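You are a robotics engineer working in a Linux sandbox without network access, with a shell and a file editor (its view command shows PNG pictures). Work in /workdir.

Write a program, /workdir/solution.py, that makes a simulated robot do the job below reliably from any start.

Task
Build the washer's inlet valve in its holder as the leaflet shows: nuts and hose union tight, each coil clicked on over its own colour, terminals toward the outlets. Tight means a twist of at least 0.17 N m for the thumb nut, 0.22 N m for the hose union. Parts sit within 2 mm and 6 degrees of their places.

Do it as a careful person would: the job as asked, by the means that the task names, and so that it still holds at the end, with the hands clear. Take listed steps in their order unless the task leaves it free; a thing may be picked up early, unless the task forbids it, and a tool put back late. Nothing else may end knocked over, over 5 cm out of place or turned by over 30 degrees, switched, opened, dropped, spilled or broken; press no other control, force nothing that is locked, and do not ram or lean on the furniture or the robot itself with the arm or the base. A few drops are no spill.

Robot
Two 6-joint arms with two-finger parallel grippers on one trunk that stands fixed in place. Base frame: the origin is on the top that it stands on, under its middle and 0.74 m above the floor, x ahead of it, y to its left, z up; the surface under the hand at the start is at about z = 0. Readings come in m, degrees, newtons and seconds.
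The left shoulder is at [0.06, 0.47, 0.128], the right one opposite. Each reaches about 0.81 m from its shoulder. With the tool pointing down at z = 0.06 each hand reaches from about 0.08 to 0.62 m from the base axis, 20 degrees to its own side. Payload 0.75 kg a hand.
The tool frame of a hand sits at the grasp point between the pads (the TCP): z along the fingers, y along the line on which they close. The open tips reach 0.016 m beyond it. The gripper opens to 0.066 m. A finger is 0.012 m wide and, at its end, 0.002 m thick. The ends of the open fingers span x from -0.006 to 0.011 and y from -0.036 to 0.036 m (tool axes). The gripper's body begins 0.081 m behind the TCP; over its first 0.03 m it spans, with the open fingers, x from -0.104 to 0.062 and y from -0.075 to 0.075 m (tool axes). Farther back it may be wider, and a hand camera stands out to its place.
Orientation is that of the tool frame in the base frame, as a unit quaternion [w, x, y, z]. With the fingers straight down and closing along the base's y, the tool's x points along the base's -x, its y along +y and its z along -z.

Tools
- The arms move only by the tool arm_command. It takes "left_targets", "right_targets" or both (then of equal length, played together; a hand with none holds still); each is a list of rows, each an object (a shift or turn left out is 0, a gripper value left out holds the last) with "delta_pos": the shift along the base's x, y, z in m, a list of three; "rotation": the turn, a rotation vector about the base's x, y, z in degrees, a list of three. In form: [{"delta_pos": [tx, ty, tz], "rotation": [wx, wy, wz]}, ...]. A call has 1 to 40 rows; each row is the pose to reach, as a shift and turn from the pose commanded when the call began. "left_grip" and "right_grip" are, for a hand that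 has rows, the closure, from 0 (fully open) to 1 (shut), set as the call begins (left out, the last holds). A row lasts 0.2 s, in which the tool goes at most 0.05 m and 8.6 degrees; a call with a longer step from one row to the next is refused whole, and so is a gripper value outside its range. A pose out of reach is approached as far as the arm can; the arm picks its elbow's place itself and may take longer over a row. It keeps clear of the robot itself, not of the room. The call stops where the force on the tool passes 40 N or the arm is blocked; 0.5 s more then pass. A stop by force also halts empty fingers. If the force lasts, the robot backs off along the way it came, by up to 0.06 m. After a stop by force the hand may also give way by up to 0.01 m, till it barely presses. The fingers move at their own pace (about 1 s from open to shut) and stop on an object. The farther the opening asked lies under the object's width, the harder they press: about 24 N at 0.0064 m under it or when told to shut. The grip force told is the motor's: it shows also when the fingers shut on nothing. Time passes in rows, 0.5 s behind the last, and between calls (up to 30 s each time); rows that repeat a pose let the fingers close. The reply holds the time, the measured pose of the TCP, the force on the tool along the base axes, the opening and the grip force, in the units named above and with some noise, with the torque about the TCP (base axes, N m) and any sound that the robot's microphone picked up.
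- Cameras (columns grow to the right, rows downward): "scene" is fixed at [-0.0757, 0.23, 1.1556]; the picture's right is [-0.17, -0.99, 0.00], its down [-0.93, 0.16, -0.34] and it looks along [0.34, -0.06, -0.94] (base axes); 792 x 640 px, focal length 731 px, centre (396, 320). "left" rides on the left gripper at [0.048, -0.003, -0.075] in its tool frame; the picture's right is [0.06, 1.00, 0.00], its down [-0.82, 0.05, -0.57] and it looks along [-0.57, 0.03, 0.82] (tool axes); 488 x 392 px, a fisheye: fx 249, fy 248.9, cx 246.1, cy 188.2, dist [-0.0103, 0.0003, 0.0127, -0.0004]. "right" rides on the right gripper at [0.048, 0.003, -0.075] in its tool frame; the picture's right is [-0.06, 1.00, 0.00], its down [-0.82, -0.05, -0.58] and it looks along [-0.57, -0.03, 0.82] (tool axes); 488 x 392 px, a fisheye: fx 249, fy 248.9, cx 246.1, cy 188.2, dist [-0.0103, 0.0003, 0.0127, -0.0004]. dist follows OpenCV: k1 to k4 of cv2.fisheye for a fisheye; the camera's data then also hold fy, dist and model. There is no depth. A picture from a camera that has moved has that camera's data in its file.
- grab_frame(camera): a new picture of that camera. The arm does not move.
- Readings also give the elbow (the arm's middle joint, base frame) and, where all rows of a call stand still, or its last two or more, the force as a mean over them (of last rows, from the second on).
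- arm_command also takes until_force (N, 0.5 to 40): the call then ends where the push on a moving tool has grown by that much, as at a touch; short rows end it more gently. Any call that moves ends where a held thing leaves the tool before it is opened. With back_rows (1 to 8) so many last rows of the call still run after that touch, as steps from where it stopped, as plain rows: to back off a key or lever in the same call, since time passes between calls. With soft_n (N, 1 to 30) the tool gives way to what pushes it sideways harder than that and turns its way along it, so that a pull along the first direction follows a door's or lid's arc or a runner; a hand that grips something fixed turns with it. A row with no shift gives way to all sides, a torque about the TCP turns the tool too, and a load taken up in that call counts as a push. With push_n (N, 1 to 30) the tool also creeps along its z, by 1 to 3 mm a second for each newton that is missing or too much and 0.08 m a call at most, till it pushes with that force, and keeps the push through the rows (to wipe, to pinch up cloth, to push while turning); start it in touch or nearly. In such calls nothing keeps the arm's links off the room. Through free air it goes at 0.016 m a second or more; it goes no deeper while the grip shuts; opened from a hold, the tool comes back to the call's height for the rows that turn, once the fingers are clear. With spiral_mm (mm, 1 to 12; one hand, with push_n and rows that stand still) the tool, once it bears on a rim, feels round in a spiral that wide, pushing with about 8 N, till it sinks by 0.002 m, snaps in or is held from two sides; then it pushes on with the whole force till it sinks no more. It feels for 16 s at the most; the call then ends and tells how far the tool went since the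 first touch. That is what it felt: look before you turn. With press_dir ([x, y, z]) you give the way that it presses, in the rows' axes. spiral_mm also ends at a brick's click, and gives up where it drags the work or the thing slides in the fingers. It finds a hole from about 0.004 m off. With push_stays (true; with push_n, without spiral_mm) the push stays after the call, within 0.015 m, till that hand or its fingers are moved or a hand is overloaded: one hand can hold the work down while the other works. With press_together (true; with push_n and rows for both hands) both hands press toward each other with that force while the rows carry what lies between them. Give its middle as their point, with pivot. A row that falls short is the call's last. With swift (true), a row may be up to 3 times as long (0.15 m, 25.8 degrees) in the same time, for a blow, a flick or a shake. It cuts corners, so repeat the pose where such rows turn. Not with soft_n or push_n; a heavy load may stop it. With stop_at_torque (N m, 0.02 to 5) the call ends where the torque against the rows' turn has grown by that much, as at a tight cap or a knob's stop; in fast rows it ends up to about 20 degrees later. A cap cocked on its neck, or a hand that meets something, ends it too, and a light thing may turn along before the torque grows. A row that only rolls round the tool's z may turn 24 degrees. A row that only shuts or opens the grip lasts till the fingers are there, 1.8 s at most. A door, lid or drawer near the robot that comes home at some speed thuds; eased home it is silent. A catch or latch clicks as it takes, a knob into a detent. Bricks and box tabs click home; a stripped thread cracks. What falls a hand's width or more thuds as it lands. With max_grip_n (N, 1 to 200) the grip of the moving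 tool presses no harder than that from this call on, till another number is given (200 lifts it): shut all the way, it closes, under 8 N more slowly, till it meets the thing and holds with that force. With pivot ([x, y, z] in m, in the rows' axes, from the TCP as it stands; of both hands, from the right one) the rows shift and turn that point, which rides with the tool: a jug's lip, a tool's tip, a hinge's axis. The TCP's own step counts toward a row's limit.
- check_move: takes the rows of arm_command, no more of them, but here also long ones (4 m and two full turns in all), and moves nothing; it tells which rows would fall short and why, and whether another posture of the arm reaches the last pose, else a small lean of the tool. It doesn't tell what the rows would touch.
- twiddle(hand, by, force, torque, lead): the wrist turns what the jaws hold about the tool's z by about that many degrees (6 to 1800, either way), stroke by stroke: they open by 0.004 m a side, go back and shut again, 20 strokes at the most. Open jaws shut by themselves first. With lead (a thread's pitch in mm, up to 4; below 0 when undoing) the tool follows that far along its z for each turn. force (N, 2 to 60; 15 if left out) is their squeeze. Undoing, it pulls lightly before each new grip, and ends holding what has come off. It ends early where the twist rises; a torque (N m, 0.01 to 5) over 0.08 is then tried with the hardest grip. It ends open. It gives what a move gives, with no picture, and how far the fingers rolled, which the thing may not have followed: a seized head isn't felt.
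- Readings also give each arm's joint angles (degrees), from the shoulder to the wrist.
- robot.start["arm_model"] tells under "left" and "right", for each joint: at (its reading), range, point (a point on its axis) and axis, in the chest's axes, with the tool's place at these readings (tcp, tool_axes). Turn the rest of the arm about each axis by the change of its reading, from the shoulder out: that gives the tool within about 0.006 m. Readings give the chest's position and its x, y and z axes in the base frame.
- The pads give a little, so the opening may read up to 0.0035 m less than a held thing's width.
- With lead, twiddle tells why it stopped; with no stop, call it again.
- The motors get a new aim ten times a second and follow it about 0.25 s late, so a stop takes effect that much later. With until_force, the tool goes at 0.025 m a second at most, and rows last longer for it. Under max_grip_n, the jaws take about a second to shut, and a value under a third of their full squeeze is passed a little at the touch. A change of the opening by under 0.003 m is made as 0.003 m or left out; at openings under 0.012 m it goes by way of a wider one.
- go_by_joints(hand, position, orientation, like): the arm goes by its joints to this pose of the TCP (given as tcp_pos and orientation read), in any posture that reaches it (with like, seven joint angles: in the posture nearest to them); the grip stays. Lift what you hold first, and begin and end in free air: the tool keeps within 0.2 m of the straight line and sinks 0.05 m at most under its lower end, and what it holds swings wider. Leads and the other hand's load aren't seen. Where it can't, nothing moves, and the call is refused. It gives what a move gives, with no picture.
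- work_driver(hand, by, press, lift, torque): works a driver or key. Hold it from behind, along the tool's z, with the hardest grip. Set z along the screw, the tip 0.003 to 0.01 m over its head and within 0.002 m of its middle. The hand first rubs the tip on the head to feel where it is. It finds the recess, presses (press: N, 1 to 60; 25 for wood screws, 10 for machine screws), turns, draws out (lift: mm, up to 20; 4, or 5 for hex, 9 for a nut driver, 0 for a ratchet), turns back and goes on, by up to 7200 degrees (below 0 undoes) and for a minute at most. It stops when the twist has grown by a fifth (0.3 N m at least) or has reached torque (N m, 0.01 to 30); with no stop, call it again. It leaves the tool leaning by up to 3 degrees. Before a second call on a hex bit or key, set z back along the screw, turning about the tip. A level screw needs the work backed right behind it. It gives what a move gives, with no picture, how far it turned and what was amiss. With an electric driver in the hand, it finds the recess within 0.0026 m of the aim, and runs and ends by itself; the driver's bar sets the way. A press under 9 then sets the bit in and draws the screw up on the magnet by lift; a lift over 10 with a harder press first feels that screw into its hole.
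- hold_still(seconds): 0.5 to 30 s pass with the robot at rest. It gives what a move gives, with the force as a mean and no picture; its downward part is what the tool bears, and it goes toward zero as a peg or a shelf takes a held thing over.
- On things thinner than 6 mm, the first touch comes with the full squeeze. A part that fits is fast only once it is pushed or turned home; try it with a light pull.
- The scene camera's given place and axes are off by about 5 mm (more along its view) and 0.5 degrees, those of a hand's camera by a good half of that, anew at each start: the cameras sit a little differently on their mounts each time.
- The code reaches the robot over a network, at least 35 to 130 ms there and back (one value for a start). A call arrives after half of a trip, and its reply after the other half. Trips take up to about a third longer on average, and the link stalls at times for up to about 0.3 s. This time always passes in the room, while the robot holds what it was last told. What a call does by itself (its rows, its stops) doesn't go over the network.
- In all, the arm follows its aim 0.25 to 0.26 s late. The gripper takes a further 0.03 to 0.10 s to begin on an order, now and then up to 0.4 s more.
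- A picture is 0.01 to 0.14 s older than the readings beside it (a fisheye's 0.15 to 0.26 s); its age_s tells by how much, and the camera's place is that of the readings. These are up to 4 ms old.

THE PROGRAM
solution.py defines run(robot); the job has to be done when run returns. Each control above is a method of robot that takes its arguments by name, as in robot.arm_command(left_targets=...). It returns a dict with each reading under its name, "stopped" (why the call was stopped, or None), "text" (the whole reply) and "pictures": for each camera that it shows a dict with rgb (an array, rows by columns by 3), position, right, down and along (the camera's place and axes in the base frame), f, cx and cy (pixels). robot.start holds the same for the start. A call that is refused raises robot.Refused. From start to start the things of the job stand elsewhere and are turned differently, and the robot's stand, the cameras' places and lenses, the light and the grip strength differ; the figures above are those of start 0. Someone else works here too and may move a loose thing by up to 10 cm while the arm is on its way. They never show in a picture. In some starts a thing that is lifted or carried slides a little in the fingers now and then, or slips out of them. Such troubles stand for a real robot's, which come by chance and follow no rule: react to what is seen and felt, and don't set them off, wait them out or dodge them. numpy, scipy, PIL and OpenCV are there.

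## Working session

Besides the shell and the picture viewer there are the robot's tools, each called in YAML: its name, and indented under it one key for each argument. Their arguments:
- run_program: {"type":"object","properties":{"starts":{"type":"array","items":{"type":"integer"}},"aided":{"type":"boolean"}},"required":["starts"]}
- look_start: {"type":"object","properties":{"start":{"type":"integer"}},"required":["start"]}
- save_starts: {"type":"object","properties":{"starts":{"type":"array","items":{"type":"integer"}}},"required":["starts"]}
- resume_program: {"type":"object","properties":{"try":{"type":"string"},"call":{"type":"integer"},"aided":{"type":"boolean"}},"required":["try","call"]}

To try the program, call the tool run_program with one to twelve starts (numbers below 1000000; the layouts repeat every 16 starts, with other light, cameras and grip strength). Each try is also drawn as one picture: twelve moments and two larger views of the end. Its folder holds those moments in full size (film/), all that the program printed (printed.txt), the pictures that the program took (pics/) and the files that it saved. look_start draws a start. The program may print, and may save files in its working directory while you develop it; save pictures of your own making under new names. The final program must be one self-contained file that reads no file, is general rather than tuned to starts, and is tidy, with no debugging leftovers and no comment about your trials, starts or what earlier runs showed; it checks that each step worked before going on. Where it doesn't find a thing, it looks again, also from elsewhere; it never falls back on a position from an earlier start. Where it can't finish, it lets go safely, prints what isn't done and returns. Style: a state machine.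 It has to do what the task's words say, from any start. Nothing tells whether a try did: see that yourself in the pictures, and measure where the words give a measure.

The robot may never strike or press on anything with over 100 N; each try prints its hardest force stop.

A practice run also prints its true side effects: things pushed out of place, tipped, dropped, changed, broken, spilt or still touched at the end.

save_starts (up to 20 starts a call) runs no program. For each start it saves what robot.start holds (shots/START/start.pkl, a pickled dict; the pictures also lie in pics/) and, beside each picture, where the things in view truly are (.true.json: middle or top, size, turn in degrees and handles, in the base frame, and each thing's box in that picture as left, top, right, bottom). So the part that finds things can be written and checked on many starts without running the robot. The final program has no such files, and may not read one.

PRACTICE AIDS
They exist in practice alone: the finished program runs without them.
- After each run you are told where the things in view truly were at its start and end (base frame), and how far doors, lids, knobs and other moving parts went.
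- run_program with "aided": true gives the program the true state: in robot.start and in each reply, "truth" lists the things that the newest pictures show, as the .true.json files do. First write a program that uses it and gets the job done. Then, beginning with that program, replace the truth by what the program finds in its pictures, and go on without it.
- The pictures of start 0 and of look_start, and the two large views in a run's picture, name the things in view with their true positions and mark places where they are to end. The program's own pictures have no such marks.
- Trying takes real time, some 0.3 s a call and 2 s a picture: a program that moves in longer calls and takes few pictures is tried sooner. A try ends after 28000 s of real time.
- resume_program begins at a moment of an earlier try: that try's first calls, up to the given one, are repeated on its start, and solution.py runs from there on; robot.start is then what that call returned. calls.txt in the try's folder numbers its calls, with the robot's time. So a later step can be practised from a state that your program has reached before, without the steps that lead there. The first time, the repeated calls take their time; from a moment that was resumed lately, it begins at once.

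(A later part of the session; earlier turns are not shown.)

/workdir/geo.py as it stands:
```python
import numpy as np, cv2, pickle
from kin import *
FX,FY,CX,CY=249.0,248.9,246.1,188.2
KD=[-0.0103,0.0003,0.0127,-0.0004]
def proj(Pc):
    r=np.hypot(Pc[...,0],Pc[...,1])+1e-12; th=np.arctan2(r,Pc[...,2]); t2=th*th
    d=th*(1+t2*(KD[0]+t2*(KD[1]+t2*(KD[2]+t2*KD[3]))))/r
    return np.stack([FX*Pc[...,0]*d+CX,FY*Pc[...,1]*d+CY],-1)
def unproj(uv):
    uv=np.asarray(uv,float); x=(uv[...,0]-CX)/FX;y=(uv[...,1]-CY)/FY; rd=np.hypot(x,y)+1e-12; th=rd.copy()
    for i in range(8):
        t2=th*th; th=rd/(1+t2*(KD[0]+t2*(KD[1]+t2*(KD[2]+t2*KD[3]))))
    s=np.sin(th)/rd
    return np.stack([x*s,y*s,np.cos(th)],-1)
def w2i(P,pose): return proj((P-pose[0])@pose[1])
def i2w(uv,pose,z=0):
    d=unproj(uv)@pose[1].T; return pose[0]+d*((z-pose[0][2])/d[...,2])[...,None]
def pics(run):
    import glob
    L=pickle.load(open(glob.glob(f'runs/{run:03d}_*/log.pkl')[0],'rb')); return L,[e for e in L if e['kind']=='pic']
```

```bash
cd /workdir && cat src/a_head.py src/b_shapes.py src/c_view.py
```

```text
"""Builds the washer's inlet valve in its holder."""
import cv2
import numpy as np
from scipy.spatial.transform import Rotation

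MM = 1e-3
DEG = np.pi / 180
EX, EY, EZ = np.eye(3)


# ---------------------------------------------------------------- geometry

def turn(vector):
    """Rotation matrix of a rotation vector in radians."""
    return cv2.Rodrigues(np.asarray(vector, float))[0]


def turn_vector(matrix):
    return Rotation.from_matrix(matrix).as_rotvec()


def squared_up(matrix):
    u, _, v = np.linalg.svd(matrix)
    return u @ v


def unit(vector):
    return vector / np.linalg.norm(vector, axis=-1, keepdims=True)


def wrapped(angle, period=2 * np.pi):
    return (angle + period / 2) % period - period / 2


class Pose:
    """A place and its axes; a @ b chains poses, a(points) maps points out of the frame."""

    def __init__(self, p=(0, 0, 0), R=None):
        self.p = np.array(p, float)
        self.R = np.eye(3) if R is None else np.array(R, float)

    def __matmul__(self, other):
        return Pose(self.p + self.R @ other.p, self.R @ other.R)

    def __call__(self, points):
        return np.asarray(points) @ self.R.T + self.p

    @property
    def inverse(self):
        return Pose(-self.R.T @ self.p, self.R.T)

    @property
    def yaw(self):
        return np.arctan2(self.R[1, 0], self.R[0, 0])

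    @property
    def tilt(self):
        return np.arccos(np.clip(self.R[2, 2], -1, 1))

    def moved(self, shift=(0, 0, 0), rotation=(0, 0, 0)):
        """Shifted, and turned about its own origin, along the outer axes."""
        return Pose(self.p + shift, turn(rotation) @ self.R)

    def raised(self, height):
        return Pose(self.p + height * EZ, self.R)

    def way_to(self, other):
        return np.r_[other.p - self.p, turn_vector(other.R @ self.R.T)]


def upright(x, y, z=0.0, yaw=0.0):
    return Pose((x, y, z), turn(yaw * EZ))


# ---------------------------------------------------------------- shapes (given in mm)

class Line:
    """A straight edge that hides nothing."""

    def __init__(self, start, end):
        self.start, self.end = np.array(start) * MM, np.array(end) * MM

    def edges(self, eye, step):
        return line_points(self.start, self.end, step)

    def hides(self, eye, points):
        return np.zeros(len(points), bool)


class Ring:
    """A level circle that hides nothing, such as the rim of a hole."""

    def __init__(self, radius, z, x=0.0, y=0.0):
        self.radius, self.centre = radius * MM, np.array([x, y, z]) * MM

    def edges(self, eye, step):
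        return circle_points(self.centre, self.radius, EX, EY, step)

    def hides(self, eye, points):
        return np.zeros(len(points), bool)


class Box:
    """A block; its edges are left out where plain is set."""

    def __init__(self, xs, ys, zs, plain=False):
        self.low, self.high = np.sort(np.array([xs, ys, zs]) * MM, axis=1).T
        self.plain = plain

    def edges(self, eye, step):
        found = [(np.zeros((0, 3)), np.zeros((0, 3)))]
        for axis in () if self.plain else range(3):
            u, v = (axis + 1) % 3, (axis + 2) % 3
            for a in (self.low, self.high):
                for b in (self.low, self.high):
                    start = self.low.copy()
                    start[u], start[v] = a[u], b[v]
                    end = start.copy()
                    end[axis] = self.high[axis]
                    found.append(line_points(start, end, step))
        return joined(found)

    def hides(self, eye, points):
        ray = points - eye + 1e-12
        a, b = (self.low + SKIN - eye) / ray, (self.high - SKIN - eye) / ray
        enter, leave = np.minimum(a, b).max(1), np.maximum(a, b).min(1)
        return (enter < leave) & (enter < 1) & (leave > 0)


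class Rod:
    """A cylinder along z (or along y, at height y then); rims names the ends that show an edge."""

    def __init__(self, radius, span, x=0.0, y=0.0, rims=(0, 1), along_y=False, sides=True):
        self.radius, self.span, self.rims, self.sides = radius * MM, np.array(span) * MM, rims, sides
        self.u, self.v, self.axis = (EX, EZ, EY) if along_y else (EX, EY, EZ)
        self.foot = (x * self.u + y * self.v) * MM

    def edges(self, eye, step):
        found = [circle_points(self.foot + self.span[i] * self.axis, self.radius, self.u, self.v, step)
                 for i in self.rims]
        a, b = (eye - self.foot) @ self.u, (eye - self.foot) @ self.v
        if self.sides and np.hypot(a, b) > 1.5 * self.radius:
            spread = np.arccos(self.radius / np.hypot(a, b))
            for angle in np.arctan2(b, a) + np.array([-spread, spread]):
                side = self.foot + self.radius * (np.cos(angle) * self.u + np.sin(angle) * self.v)
                found.append(line_points(side + self.span[0] * self.axis, side + self.span[1] * self.axis, step))
        return joined(found + [(np.zeros((0, 3)), np.zeros((0, 3)))])

    def hides(self, eye, points):
        axes = np.array([self.u, self.v, self.axis]).T
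        start, ray = (eye - self.foot) @ axes, (points - eye) @ axes + 1e-12
        a, b = (ray[:, :2] ** 2).sum(1), ray[:, :2] @ start[:2]
        root = b * b - a * (start[:2] @ start[:2] - (self.radius - SKIN) ** 2)
        half = np.sqrt(np.maximum(root, 0))
        low, high = (self.span.min() + SKIN - start[2]) / ray[:, 2], (self.span.max() - SKIN - start[2]) / ray[:, 2]
        enter = np.maximum((-b - half) / a, np.minimum(low, high))
        leave = np.minimum((-b + half) / a, np.maximum(low, high))
        return (root > 0) & (enter < leave) & (enter < 1) & (leave > 0)


SKIN = 0.05 * MM


def joined(pairs):
    return np.vstack([pair[0] for pair in pairs]), np.vstack([pair[1] for pair in pairs])


def line_points(start, end, step):
    count = max(1, int(np.linalg.norm(end - start) / step + 0.377))
    share = (np.arange(count)[:, None] + 0.5) / count
    return start + share * (end - start), np.tile(unit(end - start), (count, 1))


def circle_points(centre, radius, u, v, step):
    count = max(12, int(2 * np.pi * radius / step))
    angle = np.arange(count)[:, None] * 2 * np.pi / count
    return centre + radius * (np.cos(angle) * u + np.sin(angle) * v), np.cos(angle) * v - np.sin(angle) * u


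def hidden(shape, eye, points):
    """Which points (in the shape's frame) the shape hides from the eye."""
    mask = np.zeros(len(points), bool)
    for piece in shape:
        mask |= piece.hides(eye, points)
    return mask


# ---------------------------------------------------------------- pictures

def camera_pose(picture):
    return Pose(picture["position"], squared_up(np.array([picture["right"], picture["down"], picture["along"]]).T))


class Lens:
    """Maps between pixels and rays in the camera's frame."""

    def __init__(self, picture):
        self.focal = np.array([picture["f"], picture.get("fy", picture["f"])])
        self.centre = np.array([picture["cx"], picture["cy"]])
        self.fisheye = picture.get("model") == "fisheye"
        self.dist = [float(k) for k in picture.get("dist", (0, 0, 0, 0))]

    def stretch(self, angle):
        k, t = self.dist, angle * angle
        return 1 + t * (k[0] + t * (k[1] + t * (k[2] + t * k[3])))

    def pixels(self, points):
        if not self.fisheye:
            return points[..., :2] / np.maximum(points[..., 2:], 1e-6) * self.focal + self.centre
        off = np.hypot(points[..., 0], points[..., 1]) + 1e-12
        angle = np.minimum(np.arctan2(off, points[..., 2]), 1.5)
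        return points[..., :2] * (angle * self.stretch(angle) / off)[..., None] * self.focal + self.centre

    def rays(self, pixels):
        flat = (np.asarray(pixels, float) - self.centre) / self.focal
        if not self.fisheye:
            return unit(np.concatenate([flat, np.ones_like(flat[..., :1])], -1))
        off = np.linalg.norm(flat, axis=-1, keepdims=True) + 1e-12
        angle = off
        for _ in range(8):
            angle = off / self.stretch(angle)
        return np.concatenate([flat * np.sin(angle) / off, np.cos(angle)], -1)


class View:
    """A picture, with the arm's joint readings at that time where the camera rides on an arm."""

    def __init__(self, picture, arm=None):
        self.rgb, self.lens, self.arm = picture["rgb"], Lens(picture), arm
        self.told = camera_pose(picture)
        self.image = cv2.GaussianBlur(self.rgb.astype(np.float32), (0, 0), 0.6)
        if arm:
            self.joints, self.opening = arm.joints, arm.opening
        self.place()

    def place(self):
        """Works out where the camera truly was, by the arm's present calibration."""
        self.pose = self.told
        if self.arm:
            self.joints = self.arm.chain.solve(self.told @ self.arm.told_mount.inverse, self.joints)
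            self.tool = self.arm.chain.pose(self.joints + self.arm.offsets)
            self.pose = self.tool @ self.arm.mount

    def pixels(self, points):
        return self.lens.pixels((np.asarray(points) - self.pose.p) @ self.pose.R)

    def on_level(self, pixels, z):
        """Where the rays through these pixels meet the level z."""
        rays = self.lens.rays(pixels) @ self.pose.R.T
        return self.pose.p + rays * ((z - self.pose.p[2]) / np.minimum(rays[..., 2:], -1e-3))
```

```bash
cd /workdir && cat src/d_arm.py src/e_calib.py exp/rec.py exp/e7.py dev.py
```

```text
# ---------------------------------------------------------------- arms

class Trouble(Exception):
    """A step did not work out."""


class OutOfReach(Trouble):
    pass


POINTING_DOWN = np.diag([-1.0, 1.0, -1.0])


def hand_axes(yaw, pitch=0.0):
    """Fingers down with the camera looking along the heading yaw; pitch swings the tips that way."""
    return turn(yaw * EZ) @ turn(-pitch * EY) @ POINTING_DOWN


def heading_and_lean(axes):
    swing = np.cross(-EZ, axes[:, 2])
    lean = swing / np.sinc(np.arccos(np.clip(-axes[2, 2], -1, 1)) / np.pi)
    return Pose(R=turn(-lean) @ axes @ POINTING_DOWN).yaw, lean


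class Chain:
    """The kinematics of an arm's six moving joints."""

    def __init__(self, model, chest):
        self.used = [i for i, (low, high) in enumerate(model["range"]) if high > low]
        self.start = np.radians(model["at"])[self.used]
        self.limits = np.radians(model["range"])[self.used]
        self.points = chest(np.array(model["point"])[self.used])
        self.axes = unit(np.array(model["axis"], float)[self.used]) @ chest.R.T
        self.tool = chest @ Pose(model["tcp"], squared_up(np.array(model["tool_axes"]).T))

    def links(self, joints):
        moved, points, axes = Pose(), [], []
        for point, axis, angle in zip(self.points, self.axes, joints - self.start):
            points.append(moved(point))
            axes.append(moved.R @ axis)
            rotation = turn(axis * angle)
            moved = moved @ Pose(point - rotation @ point, rotation)
        return moved @ self.tool, np.array(points), np.array(axes)

    def pose(self, joints):
        return self.links(joints)[0]

    def jacobian(self, joints, held=Pose()):
        tool, points, axes = self.links(joints)
        pose = tool @ held
        return pose, np.vstack([np.cross(axes, pose.p - points).T, axes.T])

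    def solve(self, goal, joints):
        for _ in range(40):
            pose, jacobian = self.jacobian(joints)
            way = pose.way_to(goal)
            if np.abs(way).max() < 1e-6:
                return joints
            step = np.linalg.solve(jacobian.T @ jacobian + 1e-7 * np.eye(6), jacobian.T @ way)
            joints = joints + step * min(1, 0.3 / np.abs(step).max())
        raise OutOfReach("a pose is out of reach")


class Arm:
    """One arm. Poses are true ones: the joints' offsets and friction are allowed for here."""

    BAND = np.array([0.22, 0.62, 0.36, 0.28, 0.33, 0.28]) * DEG     # lead at which friction lets a joint go
    STRAIGHT_ELBOW = 26 * DEG

    def __init__(self, robot, side):
        start = robot.start
        self.robot, self.side = robot, side
        self.chain = Chain(start["arm_model"][side], Pose(start["chest position"], np.array(start["chest axes"]).T))
        self.shoulder = self.chain.points[1]
        self.offsets = np.zeros(6)
        self.read(start)
        self.mount = self.told_mount = self.chain.pose(self.joints).inverse @ camera_pose(start["pictures"][side])
        self.aim = self.joints.copy()       # joint angles of the commanded pose
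        self.slack = np.zeros(6)            # aim less reading at which friction bears no load

    def read(self, reply):
        """Takes the joint angles that agree best with all of the readings."""
        joints = np.radians(reply[self.side + "_joint angles"])[self.chain.used]
        w, x, y, z = reply[self.side + "_orientation"]
        told = Pose(reply[self.side + "_tcp_pos"], Rotation.from_quat([x, y, z, w]).as_matrix())
        pose, jacobian = self.chain.jacobian(joints)
        weights = np.repeat([1 / (0.06 * MM), 1 / (0.06 * DEG)], 3)
        system = np.vstack([jacobian * weights[:, None], np.eye(6) / (0.035 * DEG)])
        self.joints = joints + np.linalg.lstsq(system, np.r_[pose.way_to(told) * weights, np.zeros(6)], rcond=None)[0]
        self.opening = reply[self.side + "_opening"]
        self.reply = reply

    @property
    def pose(self):
        return self.chain.pose(self.joints + self.offsets)

    def azimuth(self, point):
        return np.arctan2(point[1] - self.shoulder[1], point[0] - self.shoulder[0])

    def radius(self, point):
        return np.hypot(*(point[:2] - self.shoulder[:2]))

    def view(self):
        return View(self.robot.grab_frame(camera=self.side)["pictures"][self.side], self)

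    def wait(self, seconds=0.5):
        self.read(self.robot.hold_still(seconds=seconds))

    def send(self, aims, grip=None, **options):
        """Plays these joint aims as rows; tells whether they ran to their end."""
        for first in range(0, len(aims), 40):
            commanded = self.chain.pose(self.aim)
            ways = [commanded.way_to(self.chain.pose(aim)) for aim in aims[first:first + 40]]
            options[self.side + "_targets"] = [
                {"delta_pos": way[:3].tolist(), "rotation": np.degrees(way[3:]).tolist()} for way in ways]
            if grip is not None:
                options[self.side + "_grip"] = float(grip)
            self.read(self.robot.arm_command(**options))
            self.aim = aims[first + len(ways) - 1]
            if self.reply["stopped"] or "out of reach" in self.reply["text"]:
                self.aim = self.joints.copy()
                return False
        return True

    def polar(self, pose):
        heading, lean = heading_and_lean(pose.R)
        azimuth = self.azimuth(pose.p)
        return np.r_[self.radius(pose.p), azimuth, pose.p[2], wrapped(heading - azimuth), turn(-azimuth * EZ) @ lean]

    def unpolar(self, values):
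        radius, azimuth, z, heading = values[:4]
        swing = turn(azimuth * EZ)
        place = np.r_[(self.shoulder + radius * swing[:, 0])[:2], z]
        return Pose(place, swing @ turn(values[4:]) @ hand_axes(heading))

    def plan(self, goals, pace=0.035):
        """Joint readings, one a row, on a way round the shoulder through these poses."""
        joints, last, path = self.joints + self.offsets, self.pose, []
        for goal in goals:
            a, b = self.polar(last), self.polar(goal)
            length = np.linalg.norm([b[0] - a[0], max(a[0], b[0]) * (b[1] - a[1]), b[2] - a[2]])
            swing = abs(b[1] - a[1] + b[3] - a[3]) + np.linalg.norm(b[4:] - a[4:]) + 0.5 * abs(b[1] - a[1])
            count = int(max(length / pace, swing / (6.5 * DEG))) + 1
            for share in np.arange(1, count + 1) / count:
                joints = self.chain.solve(self.unpolar(a + share * (b - a)), joints)
                path.append(joints - self.offsets)
            last = goal
        path = np.array(path)
        low, high = self.chain.limits.T
        if (path < low + 2 * DEG).any() or (path > high - 2 * DEG).any() or path[-1, 2] < self.STRAIGHT_ELBOW:
            raise OutOfReach("a pose is beyond the joints' range")
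        return path

    def reaches(self, *goals):
        try:
            self.plan(goals)
        except OutOfReach:
            return False
        return True

    def move(self, *goals, pace=0.035, grip=None, free=True, **options):
        """Goes through these poses. free tells that nothing is touched, so that the slack can be learnt."""
        path = self.plan(goals, pace)
        before = path[-2] if len(path) > 1 else self.joints
        path = np.vstack([path[:-1], before + np.outer([0.6, 0.88, 1], path[-1] - before)])
        recent = path - np.vstack([np.tile(self.joints, (4, 1)), path])[:len(path)]
        way = np.clip(recent / (0.15 * DEG), -1, 1)
        aims = path + self.slack + way * self.BAND
        rest = path[-1] + self.slack
        if not self.send(list(aims) + [aims[-1], rest], grip, **options):
            raise Trouble("the %s arm was stopped: %s" % (self.side, self.reply["stopped"]))
        if free:
            self.slack += 0.8 * (path[-1] - self.joints) * (np.abs(way[-1]) > 0.9)

    def nudge(self, change):
        """Shifts some joints by a little, while friction keeps the others where they are."""
        before, way = self.joints, np.sign(change)
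        peak = before + change + self.slack + way * self.BAND * NUDGE
        self.send([peak, peak, before + change + self.slack])
        short = way * (before + change - self.joints)
        stuck = way * (self.joints - before) < 0.025 * DEG
        self.slack += way * np.where(stuck, np.maximum(0.5 * short, 0) + RAMP, 0.5 * short)

    def settle(self, goal, held=Pose(), side=0.3 * MM, height=1.0 * MM, tilt=0.6 * DEG, yaw=0.8 * DEG, tries=40):
        """Nudges till the frame held (in the tool's) lies that near the goal; tells whether it does."""
        tolerance = np.array([side, side, height, tilt, tilt, yaw])
        for attempt in range(tries):
            pose, jacobian = self.chain.jacobian(self.joints + self.offsets, held)
            error = pose.way_to(goal) / tolerance
            if max(np.hypot(*error[:2]), abs(error[2]), np.hypot(*error[3:5]), abs(error[5])) < 1:
                self.tries = attempt
                return True
            self.nudge(fewest_joints(jacobian / tolerance[:, None], error))
        self.tries = tries
        return False


NUDGE = 0.8
RAMP = 0.04 * DEG


def fewest_joints(jacobian, error):
    """A small joint change that brings a scaled error well under one, moving as few joints as it can."""
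    def best(chosen):
        part = jacobian[:, chosen]
        change = np.zeros(6)
        change[chosen] = np.linalg.solve(part.T @ part + np.eye(len(chosen)) / (2 * DEG) ** 2, part.T @ error)
        return np.linalg.norm(error - jacobian @ change), change

    chosen = list(range(6))
    while len(chosen) > 1:
        fewer = min(([j for j in chosen if j != drop] for drop in chosen), key=lambda rest: best(rest)[0])
        if best(fewer)[0] > 0.75:
            break
        chosen = fewer
    return best(chosen)[1]


# ---------------------------------------------------------------- calibration on the table's texture

CELL = 0.7 * MM
PATCH = 20


def table_mask(view):
    """Pixels that show the bare table."""
    total = view.image.sum(2) + 1
    green, blue = view.image[..., 1] / total, view.image[..., 2] / total
    return (blue > 0.385) & (blue < 0.56) & (green > 0.29) & (total > 150)


class TableMap:
    """The table's fine texture in a view, as seen from straight above on a grid that all views share."""

    SIZE = 640

    def __init__(self, view):
        middle = view.pose.p + 0.3 * view.pose.p[2] * view.pose.R[:, 2]
        self.corner = np.round(middle[:2] / CELL).astype(int) - self.SIZE // 2
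        x, y = np.meshgrid(*(CELL * (self.corner[:, None] + np.arange(self.SIZE))), indexing="ij")
        points = np.stack([x, y, 0 * x], -1)
        pixels = view.pixels(points).astype(np.float32)
        bare = cv2.erode(table_mask(view).astype(np.float32), np.ones((7, 7)))
        sharp = ((points - view.pose.p) ** 2).sum(2) < 0.45 * view.pose.p[2]
        self.valid = ((cv2.remap(bare, pixels, None, cv2.INTER_LINEAR) > 0.99) & sharp).astype(np.float32)
        shade = cv2.remap(np.log(view.image.sum(2) + 1), pixels, None, cv2.INTER_LINEAR) * self.valid
        fine, coarse = (cv2.GaussianBlur(shade, (0, 0), s) / (cv2.GaussianBlur(self.valid, (0, 0), s) + 1e-6)
                        for s in (1.2, 5))
        self.texture = (fine - coarse) * self.valid
        self.cover = cv2.blur(self.valid, (2 * PATCH + 1,) * 2)

    def covers(self, cell, margin):
        i, j = cell - self.corner
        return min(i, j) >= margin and max(i, j) < self.SIZE - margin and self.cover[i, j] > 0.97

    def patch(self, cell, half):
        i, j = cell - self.corner
        return self.texture[i - half:i + half + 1, j - half:j + half + 1]


def peak_offset(before, at, after):
    return 0.5 * (before - after) / np.minimum(before - 2 * at + after, -1e-9)


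def match_table(views, search):
    """Rows of two views' numbers and the pixels at which both show the same spot of the table."""
    maps, rows = [TableMap(view) for view in views], []
    low, high = np.min([m.corner for m in maps], 0), np.max([m.corner for m in maps], 0) + TableMap.SIZE
    for cell in np.stack(np.meshgrid(*map(np.arange, low, high, (30, 30))), -1).reshape(-1, 2):
        seen = [k for k, m in enumerate(maps) if m.covers(cell, PATCH + search)]
        if len(seen) < 2:
            continue
        spot = np.r_[cell * CELL, 0]
        a = min(seen, key=lambda k: np.linalg.norm(views[k].pose.p - spot))
        for b in seen:
            if b == a:
                continue
            score = cv2.matchTemplate(maps[b].patch(cell, PATCH + search), maps[a].patch(cell, PATCH),
                                      cv2.TM_CCOEFF_NORMED)
            i, j = np.unravel_index(score.argmax(), score.shape)
            if score[i, j] > 0.55 and 0 < min(i, j) and max(i, j) < 2 * search:
                shift = [i + peak_offset(*score[i - 1:i + 2, j]), j + peak_offset(*score[i, j - 1:j + 2]), search]
                rows.append([a, b, *views[a].pixels(spot), *views[b].pixels(spot + (np.array(shift) - search) * CELL)])
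    return np.array(rows).reshape(-1, 6)


def calibrate(arms, views):
    """Finds the joints' offsets and the cameras' true mounts; returns the agreeing matches of each arm."""
    spread = np.tile(np.r_[[2 * DEG] * 6, [3 * MM] * 3, [0.5 * DEG] * 3], len(arms))
    owner = np.array([arms.index(view.arm) for view in views])

    def settings(values):
        return [(v[:6], arm.told_mount.moved(v[6:9], v[9:])) for arm, v in zip(arms, values.reshape(-1, 12))]

    def misses(values):
        chosen = settings(values)
        poses = [view.arm.chain.pose(view.joints + chosen[k][0]) @ chosen[k][1] for view, k in zip(views, owner)]
        places, axes = np.array([pose.p for pose in poses]), np.array([pose.R for pose in poses])
        ray = np.einsum("nij,nj->ni", axes[a], first)
        spots = places[a] - ray * (places[a, 2:] / ray[:, 2:])
        return 250 * (unit(np.einsum("nji,nj->ni", axes[b], spots - places[b])) - second).ravel()

    values = np.zeros(len(spread))
    for search, noise in ((48, 1.5), (10, 0.7), (4, 0.4)):
        rows = match_table(views, search)
        if len(rows) < 30:
            return [0] * len(arms)
        a, b = rows[:, :2].T.astype(int)
        first = np.array([views[k].lens.rays(pixel) for k, pixel in zip(a, rows[:, 2:4])])
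        second = np.array([views[k].lens.rays(pixel) for k, pixel in zip(b, rows[:, 4:6])])
        for scale in np.geomspace(search / 2, noise, 10):
            miss = misses(values)
            jacobian = np.array([misses(values + 1e-6 * e) - miss for e in np.eye(len(values))]).T / 1e-6
            size = np.linalg.norm(miss.reshape(-1, 3), axis=1)
            weighted = jacobian.T / np.repeat(1 + (size / scale) ** 2, 3)
            values -= np.linalg.solve(weighted @ jacobian + np.diag(spread ** -2), weighted @ miss + values / spread ** 2)
        for arm, setting in zip(arms, settings(values)):
            arm.offsets, arm.mount = setting
        for view in views:
            view.place()
    calibrate.info = values, size, rows
    return [int(((size < 1) & (owner[a] == k) & (owner[b] == k)).sum()) for k in range(len(arms))]


# ---- development recorder
import pickle as _pk, traceback as _tb, time as _time
class Rec:
    def __init__(s, robot):
        s._r = robot; s.start = robot.start; s.Refused = robot.Refused; s.log = []; s.n = 0
    def __getattr__(s, name):
        f = getattr(s._r, name)
        def g(**k):
            r = f(**k); s.n += 1
            s.log.append({'n': s.n, 'call': name, 'args': k, 'reply': r}); return r
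        return g
    def note(s, **k): s.log.append({'n': s.n, 'call': 'note', **k})
    def save(s): _pk.dump({'start': s.start, 'log': s.log}, open('log.pkl', 'wb'))
def run(robot):
    rec = Rec(robot); globals()['REC'] = rec
    np.set_printoptions(precision=2, suppress=True, linewidth=200)
    try: main(rec)
    except Exception: print(_tb.format_exc()[-1500:])
    rec.save()
def main(robot):
    global NUDGE,RAMP
    L,R=Arm(robot,'left'),Arm(robot,'right')
    def P(x,y,z,yaw=0,pitch=0): return Pose((x,y,z),hand_axes(yaw*DEG,pitch*DEG))
    views=[];mounts={L:[],R:[]}
    def look(a,*p):
        a.move(P(*p)); v=a.view(); views.append(v); mounts[a].append(a.told_mount.way_to(a.chain.pose(a.joints).inverse@v.told)); robot.note(kind='cal',side=a.side,p=p)
    R.read(L.reply)
    R.move(P(.3,-.3,.2))
    for p in [(.28,.08,.16,0,0),(.24,.2,.14,-60,-10),(.25,.33,.13,0,0),(.24,.3,.11,-90,10),(.16,.25,.1,-30,15),(.1,.24,.13,-90,0),(.12,.24,.11,-150,0),(.2,.2,.1,60,0),(.24,.25,.1,10,-20),(.27,.4,.11,-50,0),(.36,.05,.1,-40,10),(.3,-.02,.12,-110,0),(.36,.0,.08,20,0)]:
        look(L,*p)
    L.move(P(.22,.36,.2)); R.read(L.reply)
    for p in [(.3,-.25,.15,0,0),(.42,-.2,.13,40,10),(.4,-.08,.11,0,0),(.36,-.02,.1,70,25),(.3,-.1,.13,110,0),(.2,-.1,.11,0,0),(.14,-.18,.13,90,0),(.2,-.2,.1,150,0),(.25,-.18,.1,-50,0),(.3,-.2,.1,20,-20),(.27,-.1,.1,70,25),(.3,-.2,.11,90,0)]:
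        look(R,*p)
    R.move(P(.25,-.33,.2)); L.read(R.reply)
    for a in (L,R):
        m=np.mean(mounts[a],0); a.mount=a.told_mount=a.told_mount.moved(m[:3],m[3:])
    for v in views: v.place()
    t=_time.process_time(); n=calibrate([L,R],views); vals,size,rows=calibrate.info
    robot.note(kind='calib',vals=vals,mounts=[(a.told_mount.p,a.told_mount.R) for a in (L,R)])
    print('matches',n,len(rows),'med %.2f'%np.median(size),'cpu %.0f'%(_time.process_time()-t))
    for v in vals.reshape(2,12): print(np.degrees(v[:6]),v[6:9]*1000,np.degrees(v[9:]))
    for a in (L,R):
        for g in (.5,1.,0.):
            a.send([a.aim]*7,g); a.view(); robot.note(kind='grip',side=a.side)
    rng=np.random.default_rng(0); res={}
    for i in range(18):
        NUDGE,RAMP=[(.8,.04*DEG),(.5,.07*DEG),(1.1,.03*DEG)][i%3]
        g=P(rng.uniform(.2,.3),rng.uniform(0,.16),.08)
        L.move(g.raised(.03)); e0=L.pose.way_to(g.raised(.03)); L.move(g,pace=.01); e1=L.pose.way_to(g)
        L.settle(g,height=1.5*MM,tries=25); robot.note(kind='settle',mode=i%3,e0=e0,e1=e1,tries=L.tries,slack=L.slack.copy()); res.setdefault(i%3,[]).append(L.tries)
    print(res)
import sys,pickle,glob,time
for f in sorted(glob.glob('/workdir/src/[a-c]_*.py')): exec(compile(open(f).read(),f,'exec'))
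from geo import proj,unproj,pics,campose
from PIL import Image,ImageDraw
np.set_printoptions(precision=2,suppress=True,linewidth=200)
def fingermask(rgb):
    g=cv2.GaussianBlur(rgb.astype(np.float32).max(2),(0,0),1)
    m=(g<55).astype(np.uint8); n,lab,st,_=cv2.connectedComponentsWithStats(m)
    m=np.isin(lab,[i for i in range(1,n) if st[i,4]>3000]).astype(np.uint8)
    return cv2.dilate(m,np.ones((9,9)))>0
def measure(img,uv,nrm,reach,thr=3):
    s=np.arange(-reach-1.5,reach+1.51,.5); tan=nrm[:,::-1]*[1,-1]
    pr=sum(cv2.remap(img,(uv[:,None]+s[None,:,None]*nrm[:,None]+k*tan[:,None]).astype(np.float32),None,cv2.INTER_CUBIC,borderMode=cv2.BORDER_REPLICATE) for k in(-1,0,1))/3
    g=np.linalg.norm(pr[:,2:]-pr[:,:-2],axis=2); s=s[1:-1]
    pk=(g[:,1:-1]>=g[:,:-2])&(g[:,1:-1]>g[:,2:]); sc=np.sqrt(g[:,1:-1])*pk*np.exp(-.5*(s[1:-1]/reach*1.3)**2)
    k=sc.argmax(1)+1; i=np.arange(len(uv)); a,b,c=g[i,k-1],g[i,k],g[i,k+1]
    return s[k]+.25*(a-c)/(a-2*b+c-1e-6),b*(sc.max(1)>0)
def samples(shape,T,step):
    eye=T.inverse.p; P,D=joined([p.edges(eye,step) for p in shape]); return P,D,eye
def fitdims(make,prm,views,obj,free_cam=True,step=2*MM,reaches=(8,6,4,3,2,2,1.5,1.5),fixed=(),objfree=(0,1,5),camsig=(1e-3,.003),quiet=False):
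    """views: list of (rgb,Pose). obj Pose."""
    names=[k for k in prm if k not in fixed]; p0=dict(prm); prm=dict(prm); cams=[v[1] for v in views]; n=len(views); N=len(names)+6+6*n
    imgs=[cv2.GaussianBlur(v[0].astype(np.float32),(0,0),.6) for v in views]; masks=[fingermask(v[0]) for v in views]
    for reach in reaches:
        H=np.zeros((N,N));g=np.zeros(N);E=[]
        sh=make(**prm); shp=[make(**{**prm,k:prm[k]+1e-3}) for k in names]
        for i in range(n):
            T=cams[i].inverse@obj; P,D,eye=samples(sh,T,step); uv=proj(T(P)); t=unit(proj(T(P+D*1e-4))-uv+1e-12); nr=t[:,::-1]*[1,-1]
            ok=~hidden(sh,eye,P)&(uv>6).all(1)&(uv<[482,386]).all(1); ui=np.clip(uv.round().astype(int),0,[487,391]); ok&=~masks[i][ui[:,1],ui[:,0]]
            if ok.sum()<5: continue
            d,m=measure(imgs[i],uv[ok],nr[ok],reach); J=np.zeros((ok.sum(),N)); f=lambda u:((u-uv)*nr).sum(1)[ok]
            for j,s in enumerate(shp):
                Q=samples(s,T,step)[0]
                if len(Q)==len(P): J[:,j]=f(proj(T(Q)))/1e-3
            for j in range(6):
                e=np.zeros(6);e[j]=1e-6
                J[:,len(names)+j]=f(proj((cams[i].inverse@obj.moved(e[:3],e[3:]))(P)))/1e-6
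                J[:,len(names)+6+6*i+j]=f(proj((cams[i].moved(e[:3],e[3:]).inverse@obj)(P)))/1e-6
            w=np.clip(m/25,0,1)**2/(1+(d/(reach*.3))**2)**2; H+=J.T@(J*w[:,None]); g+=J.T@(w*d); E.append(d[m>15])
        pw=np.r_[np.ones(len(names))/3**2,[1e2 if j in objfree else 1e14 for j in range(6)],np.tile([camsig[0]**-2]*3+[camsig[1]**-2]*3,n)*(1 if free_cam else 1e6)]*4
        dev=np.r_[[prm[k]-p0[k] for k in names],np.zeros(6),np.concatenate([v[1].way_to(c) for v,c in zip(views,cams)])]
        x=np.linalg.solve(H+np.diag(pw),g-pw*dev)
        for j,k in enumerate(names): prm[k]+=x[j]
        y=x[len(names):]; obj=obj.moved(y[:3],y[3:6]); cams=[c.moved(y[6+6*i:9+6*i],y[9+6*i:12+6*i]) for i,c in enumerate(cams)]
    if not quiet: print({k:round(float(v),2) for k,v in prm.items()},'obj',obj.p*1000,round(obj.yaw/DEG,2),'mad',np.median(np.abs(np.concatenate(E))).round(2))
    return prm,obj,cams
def overlay(rgb,cam,items,scale=3,size=None,step=1.5*MM):
    im=Image.fromarray(rgb).resize((rgb.shape[1]*scale,rgb.shape[0]*scale),Image.BICUBIC); d=ImageDraw.Draw(im); U=[]
    for sh,obj in items:
        T=cam.inverse@obj; P,D,eye=samples(sh,T,step); uv=(proj(T(P[~hidden(sh,eye,P)]))+.5)*scale-.5; U.append(uv)
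        for u,v in uv: d.rectangle([u-.5,v-.5,u+.5,v+.5],fill=(255,0,255))
    if size:
        U=np.vstack(U); c=(U.min(0)+U.max(0))/2; im=im.crop((int(c[0]-size[0]/2),int(c[1]-size[1]/2),int(c[0]-size[0]/2)+size[0],int(c[1]-size[1]/2)+size[1]))
    return im
def sheet(ims,cols,out='/workdir/v/m.png',labels=None):
    w=max(i.width for i in ims);h=max(i.height for i in ims); W=Image.new('RGB',(w*cols,h*((len(ims)+cols-1)//cols)))
    for k,i in enumerate(ims):
        W.paste(i,((k%cols)*w,(k//cols)*h))
        if labels: ImageDraw.Draw(W).text(((k%cols)*w+2,(k//cols)*h+2),str(labels[k]),fill='yellow')
    W.save(out)
```

```bash
cd /workdir && cat geo.py plot.py mont.py sfm.py errfit.py; ls runs/009_start5 runs/009_start5/pics | head -50; cat runs/009_start5/printed.txt runs/009_start11/printed.txt; ls shots/0 shots/0/pics; cat shots/0/pics/*scene*.true.json | head -c 2500
```

```text
import numpy as np, cv2, pickle
from kin import *
FX,FY,CX,CY=249.0,248.9,246.1,188.2
KD=[-0.0103,0.0003,0.0127,-0.0004]
def proj(Pc):
    r=np.hypot(Pc[...,0],Pc[...,1])+1e-12; th=np.arctan2(r,Pc[...,2]); t2=th*th
    d=th*(1+t2*(KD[0]+t2*(KD[1]+t2*(KD[2]+t2*KD[3]))))/r
    return np.stack([FX*Pc[...,0]*d+CX,FY*Pc[...,1]*d+CY],-1)
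def unproj(uv):
    uv=np.asarray(uv,float); x=(uv[...,0]-CX)/FX;y=(uv[...,1]-CY)/FY; rd=np.hypot(x,y)+1e-12; th=rd.copy()
    for i in range(8):
        t2=th*th; th=rd/(1+t2*(KD[0]+t2*(KD[1]+t2*(KD[2]+t2*KD[3]))))
    s=np.sin(th)/rd
    return np.stack([x*s,y*s,np.cos(th)],-1)
def w2i(P,pose): return proj((P-pose[0])@pose[1])
def i2w(uv,pose,z=0):
    d=unproj(uv)@pose[1].T; return pose[0]+d*((z-pose[0][2])/d[...,2])[...,None]
def pics(run):
    import glob
    L=pickle.load(open(glob.glob(f'runs/{run:03d}_*/log.pkl')[0],'rb')); return L,[e for e in L if e['kind']=='pic']
from PIL import Image,ImageDraw
import numpy as np
def plot(series,size=(400,300),title='',xl=None,yl=None,line=True):
    im=Image.new('RGB',size,'white'); d=ImageDraw.Draw(im)
    X=np.concatenate([s[0] for s in series]);Y=np.concatenate([s[1] for s in series])
    xl=xl or (X.min(),X.max()+1e-9); yl=yl or (Y.min(),Y.max()+1e-9)
    f=lambda x,y:(35+(x-xl[0])/(xl[1]-xl[0])*(size[0]-45),size[1]-15-(y-yl[0])/(yl[1]-yl[0])*(size[1]-30))
    for t in np.linspace(0,1,5):
        x=xl[0]+t*(xl[1]-xl[0]);y=yl[0]+t*(yl[1]-yl[0]); d.line([f(x,yl[0]),f(x,yl[1])],fill='#ddd'); d.line([f(xl[0],y),f(xl[1],y)],fill='#ddd'); d.text((f(x,0)[0]-12,size[1]-12),'%.2f'%x,fill='black'); d.text((0,f(0,y)[1]-5),'%.2f'%y,fill='black')
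    for s,c in zip(series,['red','blue','green','orange','purple','black']*4):
        p=[f(a,b) for a,b in zip(*s)]
        if line: d.line(p,fill=c)
        for u,v in p: d.rectangle([u-1,v-1,u+1,v+1],fill=c)
    d.text((40,0),title,fill='black'); return im
import sys
from PIL import Image
def mont(files,out,cols=3,scale=1.0,crop=None):
    ims=[Image.open(f).convert('RGB') for f in files]
    if crop: ims=[i.crop(crop) for i in ims]
    ims=[i.resize((int(i.width*scale),int(i.height*scale)),Image.LANCZOS) for i in ims]
    w=max(i.width for i in ims);h=max(i.height for i in ims)
    W=Image.new('RGB',(w*cols,h*((len(ims)+cols-1)//cols)))
    for k,i in enumerate(ims): W.paste(i,((k%cols)*w,(k//cols)*h))
    W.save(out)
if __name__=='__main__':
    mont(sys.argv[4:],sys.argv[1],int(sys.argv[2]),float(sys.argv[3]))
from geo import *
import sys,json
from scipy.optimize import least_squares
from scipy.sparse import lil_matrix
RES=0.0007; X0,Y0=0.0,-0.45; NX,NY=int(.7/RES),int(1.05/RES)
gx,gy=np.meshgrid(np.arange(NX)*RES+X0,np.arange(NY)*RES+Y0,indexing='ij'); G=np.stack([gx,gy,0*gx],-1).astype(np.float32)
def ortho(rgb,pose):
    f=rgb.astype(np.float32); s=f.sum(2)+1
    ok=(f[...,2]/s>0.385)&(f[...,2]/s<0.56)&(f[...,1]/s>0.30)&(s>170)
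    ok=cv2.erode(ok.astype(np.uint8),np.ones((7,7)))
    g=np.log(s); m=ok.astype(np.float32)
    Pc=(G-pose[0].astype(np.float32))@pose[1].astype(np.float32); uv=proj(Pc).astype(np.float32)
    d=np.linalg.norm(Pc,axis=-1)
    M=cv2.remap(m,uv,None,cv2.INTER_LINEAR)*(d*d/pose[0][2]<0.45)>0.99
    I=cv2.remap(g,uv,None,cv2.INTER_LINEAR); Mf=M.astype(np.float32)
    bl=lambda s: cv2.GaussianBlur(I*Mf,(0,0),s)/(cv2.GaussianBlur(Mf,(0,0),s)+1e-6)
    return (bl(1.2)-bl(5))*Mf,M
def match(P,poses,search,pairs=None):
    O=[ortho(p['pic']['rgb'],q) for p,q in zip(P,poses)]
    h=22; out=[]
    C=[(i,j) for i in range(h+search,NX-h-search,30) for j in range(h+search,NY-h-search,30)]
    cov=np.array([[o[1][i-h:i+h+1,j-h:j+h+1].mean() for i,j in C] for o in O])
    for c,(i,j) in enumerate(C):
        v=np.where(cov[:,c]>0.97)[0]
        if len(v)<2: continue
        w=np.array([X0+i*RES,Y0+j*RES,0]); a=min(v,key=lambda k:np.sum((poses[k][0]-w)**2)/poses[k][0][2])
        T=O[a][0][i-h:i+h+1,j-h:j+h+1]
        for b in v:
            if b==a: continue
            r=cv2.matchTemplate(O[b][0][i-h-search:i+h+search+1,j-h-search:j+h+search+1],T,cv2.TM_CCOEFF_NORMED)
            y,x=np.unravel_index(r.argmax(),r.shape)
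            if r[y,x]<0.6 or min(y,x)==0 or max(y,x)==2*search: continue
            dy=(r[y-1,x]-r[y+1,x])/(2*(r[y-1,x]-2*r[y,x]+r[y+1,x]));dx=(r[y,x-1]-r[y,x+1])/(2*(r[y,x-1]-2*r[y,x]+r[y,x+1]))
            out.append((a,b,*w2i(w,poses[a]),*w2i(w+[(y+dy-search)*RES,(x+dx-search)*RES,0],poses[b])))
    return np.array(out)
def solve(M,prior,poses,fs,extra=None):
    n=len(poses); a=M[:,0].astype(int);b=M[:,1].astype(int); ra=unproj(M[:,2:4]); 
    R0=np.array([p[1] for p in prior]);t0=np.array([p[0] for p in prior])
    x0=np.array([np.r_[p[0]-q[0],Rot.from_matrix(p[1]@q[1].T).as_rotvec()] for p,q in zip(poses,prior)])
    def f(x):
        x=x.reshape(n,6); R=Rot.from_rotvec(x[:,3:]).as_matrix()@R0; t=t0+x[:,:3]
        d=np.einsum('nij,nj->ni',R[a],ra); W=t[a]-d*(t[a,2]/d[:,2])[:,None]
        e=proj(np.einsum('nji,nj->ni',R[b],W-t[b]))-M[:,4:6]
        return np.r_[e.ravel(),(x/[.02,.02,.02,.2,.2,.2]).ravel()*0.3]
    S=lil_matrix((2*len(M)+6*n,6*n))
    for k in range(len(M)):
        S[2*k:2*k+2,6*a[k]:6*a[k]+6]=1;S[2*k:2*k+2,6*b[k]:6*b[k]+6]=1
    for k in range(6*n): S[2*len(M)+k,k]=1
    from scipy.optimize._numdiff import approx_derivative,group_columns
    x=x0.ravel(); S=S.tocsr(); gr=group_columns(S)
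    for it in range(25):
        r=f(x); J=approx_derivative(f,x,sparsity=(S,gr),method='2-point',abs_step=1e-7)
        e=np.linalg.norm(r[:2*len(M)].reshape(-1,2),axis=1); s=max(fs,20*0.7**it); w=np.r_[np.repeat(1/(1+(e/s)**2),2),np.ones(6*n)]
        JW=J.T.multiply(w); x=x-np.linalg.solve((JW@J).toarray(),JW@r)
    print('matches',len(M),'median',np.median(e),'inl',(e<1).mean())
    x=x.reshape(n,6); R=Rot.from_rotvec(x[:,3:]).as_matrix()@R0
    cnt=np.bincount(np.r_[a[e<1],b[e<1]],minlength=n)
    return [(t0[i]+x[i,:3],R[i]) for i in range(n)],x,cnt
if __name__=='__main__':
    L,P=pics(5); P=P[:63]
    L3=pickle.load(open('runs/003_start0/log.pkl','rb'))
    P+=[{'cam':c,'tag':'r3','pic':r['pictures'][c]} for r in L3 for c in r['pictures'] if c!='scene']
    prior=[campose(p['pic']) for p in P]; poses=prior
    for s,fs in((40,2),(12,1),(4,.5)):
        M=match(P,poses,s); poses,x,cnt=solve(M,prior,poses,fs)
    np.set_printoptions(precision=1,suppress=True,linewidth=200)
    for i in range(0,len(P),3): print(i,P[i]['cam'],cnt[i],x[i,:3]*1000,np.degrees(x[i,3:]))
    pickle.dump((P,poses,cnt,M),open('sfm0.pkl','wb'))
from geo import *
from scipy.optimize import least_squares
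np.set_printoptions(precision=2,suppress=True,linewidth=200)
P,poses,cnt,M=pickle.load(open('sfm0.pkl','rb'))
L,_=pics(5); st=L[0]
K={h:Kin(st['arm_model'][h],np.array(st['chest position'])) for h in('left','right')}
# nominal mount
for h in('left','right'):
    T=[];E=[]
    for p in P[:63]:
        if p['cam']!=h: continue
        t,R=campose(p['pic']); r=p['read']; Rt=Rq(r[h+'_orientation']); tp=np.array(r[h+'_tcp_pos'])
        T.append(np.r_[Rt.T@(t-tp)*1000,Rot.from_matrix(Rt.T@R).as_rotvec(degrees=True)])
        pp,RR=K[h].fk(np.radians(np.array(r[h+'_joint angles'])[IDX])); E.append((pp-tp)*1000)
    T=np.array(T); print(h,T.mean(0),T.std(0),'fk err',np.mean(E,0),np.std(E,0))
    K[h].mt=T.mean(0)[:3]/1000; K[h].mR=rv(np.radians(T.mean(0)[3:]))
for p in P:
    h=p['cam']; k=K[h]; t,R=campose(p['pic']); Rt=R@k.mR.T; tp=t-Rt@k.mt
    q0=np.radians(np.array(p['read'][h+'_joint angles'])[IDX]) if 'read' in p else np.radians([40,20,80,0,80,40])
    p['q']=k.ik(tp,Rt,q0); p['tp']=tp;p['Rt']=Rt
pickle.dump((P,poses,cnt,M,K),open('sfm1.pkl','wb'))
idx=[i for i,p in enumerate(P) if p['cam']=='left' and cnt[i]>25]
k=K['left']
# express true pose as joint deltas
for i in idx[::2]:
    p=P[i]; Rt=poses[i][1]@k.mR.T; tp=poses[i][0]-Rt@k.mt
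    print(i,cnt[i],np.degrees(p['q']).round(0),np.degrees(k.ik(tp,Rt,p['q'])-p['q']))
def tau(k,q):
    p,R,J,pt=k.fk(q,True); ax=J[3:].T
    C=[(1,(pt[1]+pt[2])/2,0.8),(2,(pt[2]+pt[4])/2,0.9),(4,pt[4]+R[:,2]*0.08,0.8)]
    return np.array([sum(np.cross(c-pt[j],[0,0,-9.81*m])@ax[j] for l,c,m in C if l>=j) for j in range(6)])
def fit(mode):
    def f(x):
        out=[]
        for i in idx:
            p=P[i]; t=tau(k,p['q']); q=p['q']+x[:6]
            if mode>=1: q=q+x[16:22]*t
            if mode>=2: q=q+x[22:28]*np.tanh(t/0.03)
            if mode>=3: q=q+x[28:34]*np.sin(p['q'])+x[34:40]*np.cos(p['q'])
            tp,Rt=k.fk(q); ct=tp+Rt@(k.mt+x[6:9]); cR=Rt@rv(x[9:12])@k.mR
            G=rv([0,0,x[12]]); gt=G@poses[i][0]*(1+x[15])+[x[13],x[14],0]; gR=G@poses[i][1]
            out.append(np.r_[(ct-gt)*1000,Rot.from_matrix(cR@gR.T).as_rotvec()*150])
        return np.r_[np.ravel(out),x*5]
    r=least_squares(f,np.zeros(40),loss='soft_l1',f_scale=0.5); e=r.fun[:6*len(idx)].reshape(-1,6); e[:,3:]*=57.3/150
    x=r.x; print(mode,'rms',e.std(0),'\n off',np.degrees(x[:6]),'mount',x[6:9]*1000,np.degrees(x[9:12]),'scale',x[15]*100,'sag',np.degrees(x[16:22]),'play',np.degrees(x[22:28]),np.degrees(x[28:]))
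for m in range(4): fit(m)
runs/009_start5:
calls.txt
film
film.png
log.pkl
pics
printed.txt
solution.py

runs/009_start5/pics:
000_left.json
000_left.png
000_right.json
000_right.png
000_scene.json
000_scene.png
004_left.json
004_left.png
006_left.json
006_left.png
009_left.json
009_left.png
011_left.json
011_left.png
014_left.json
014_left.png
016_left.json
016_left.png
019_left.json
019_left.png
022_left.json
022_left.png
024_left.json
024_left.png
027_left.json
027_left.png
029_left.json
029_left.png
032_left.json
032_left.png
035_left.json
035_left.png
039_right.json
039_right.png
041_right.json
041_right.png
044_right.json
044_right.png
046_right.json
046_right.png
matches [336, 382] 1026 med 0.61 cpu 7
[ 0.65  0.12  0.14 -2.88  0.75 -1.86] [-1.81  0.85 -1.18] [ 0.17 -0.2   0.1 ]
[-0.52 -0.16 -0.37  2.09  0.59  0.01] [-1.25 -0.21  0.98] [-0.18 -0.1   0.  ]
{0: [8, 0, 18, 1, 5, 4], 1: [3, 6, 3, 7, 2, 8], 2: [6, 1, 5, 22, 2, 6]}
matches [420, 450] 1167 med 0.37 cpu 7
[-1.16 -0.1   0.11  0.95  0.25 -0.17] [ 0.92 -2.52 -0.94] [0.09 0.38 0.07]
[-0.09 -0.26  0.03  2.27 -3.02 -1.24] [-4.41 -0.7  -0.9 ] [-0.23 -0.21 -0.07]
{0: [7, 2, 3, 2, 19, 10], 1: [2, 11, 3, 2, 13, 8], 2: [5, 25, 2, 22, 21, 2]}
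shots/0:
pics
start.pkl

shots/0/pics:
000_left.json
000_left.png
000_left.true.json
000_right.json
000_right.png
000_right.true.json
000_scene.json
000_scene.png
000_scene.true.json
{"time_s": 0.0, "things": [{"name": "valve body", "centre": [0.435, 0.371, 0.024], "size": [0.188, 0.118, 0.048], "yaw": -92.0, "tilt": 0, "foot_top_z": [0.0, 0.048], "box": [202, 244, 317, 318]}, {"name": "diaphragm", "centre": [0.177, 0.224, 0.008], "size": [0.023, 0.023, 0.016], "yaw": -85.0, "tilt": 0, "foot_top_z": [0.0, 0.016], "box": [362, 409, 376, 424]}, {"name": "plunger", "centre": [0.188, -0.09, 0.02], "size": [0.007, 0.007, 0.03], "yaw": -123.0, "tilt": 0, "foot_top_z": [0.005, 0.035], "box": [557, 371, 565, 379]}, {"name": "guide tube", "centre": [0.41, 0.188, 0.021], "size": [0.03, 0.03, 0.042], "yaw": -79.0, "tilt": 0, "foot_top_z": [0.0, 0.042], "box": [359, 273, 377, 288]}, {"name": "diaphragm", "centre": [0.328, 0.362, 0.008], "size": [0.023, 0.023, 0.016], "yaw": -112.0, "tilt": 0, "foot_top_z": [0.0, 0.016], "box": [270, 338, 280, 349]}, {"name": "plunger", "centre": [0.166, -0.124, 0.02], "size": [0.007, 0.007, 0.03], "yaw": -123.0, "tilt": 0, "foot_top_z": [0.005, 0.035], "box": [581, 380, 589, 388]}, {"name": "guide tube", "centre": [0.328, 0.275, 0.021], "size": [0.03, 0.03, 0.042], "yaw": -99.0, "tilt": 0, "foot_top_z": [0.0, 0.042], "box": [315, 321, 333, 342]}, {"name": "diaphragm", "centre": [0.228, 0.392, 0.008], "size": [0.023, 0.023, 0.016], "yaw": -93.0, "tilt": 0, "foot_top_z": [0.0, 0.016], "box": [254, 396, 269, 410]}, {"name": "plunger", "centre": [0.144, -0.157, 0.02], "size": [0.007, 0.007, 0.03], "yaw": -123.0, "tilt": 0, "foot_top_z": [0.005, 0.035], "box": [604, 390, 613, 398]}, {"name": "guide tube", "centre": [0.329, 0.426, 0.021], "size": [0.03, 0.03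, 0.042], "yaw": -105.0, "tilt": 0, "foot_top_z": [0.0, 0.042]}, {"name": "clamp plate", "centre": [0.493, -0.064, 0.016], "size": [0.186, 0.032, 0.004], "yaw": -100.0, "tilt": 0, "foot_top_z": [0.014, 0.018], "box": [449, 203, 519, 221]}, {"name": "inlet strainer", "centre": [0.19, 0.314, 0.014], "size": [0.024, 0.024, 0.028], "yaw": -122.0, "tilt": 0, "foot_top_z": [0.0, 0.028], "box": [304, 409, 319, 424]}, {"name": "seal ring", "centre": [0.118, -0.196, 0.025], "size": [0.024, 0.024, 0.005], "yaw": -123.0, "tilt": 0, "foot_top_z": [0.022, 0.027], "box": [629, 397, 645, 413]}, {"name": "red coil", "centre": [0.263, -0.257, 0.013], "size": [0.03, 0.038, 0.026], "yaw": -93.0, "tilt": 0, "foot_top_z": [0.0, 0.026], "box": [632, 303, 658, 330]}, {"name": "yellow coil", "centre": [0.327, -0.078, 0.013], "size": [0.03, 0.038, 0.026], "yaw": -94.0, "tilt": 0, "foot_top_z
```

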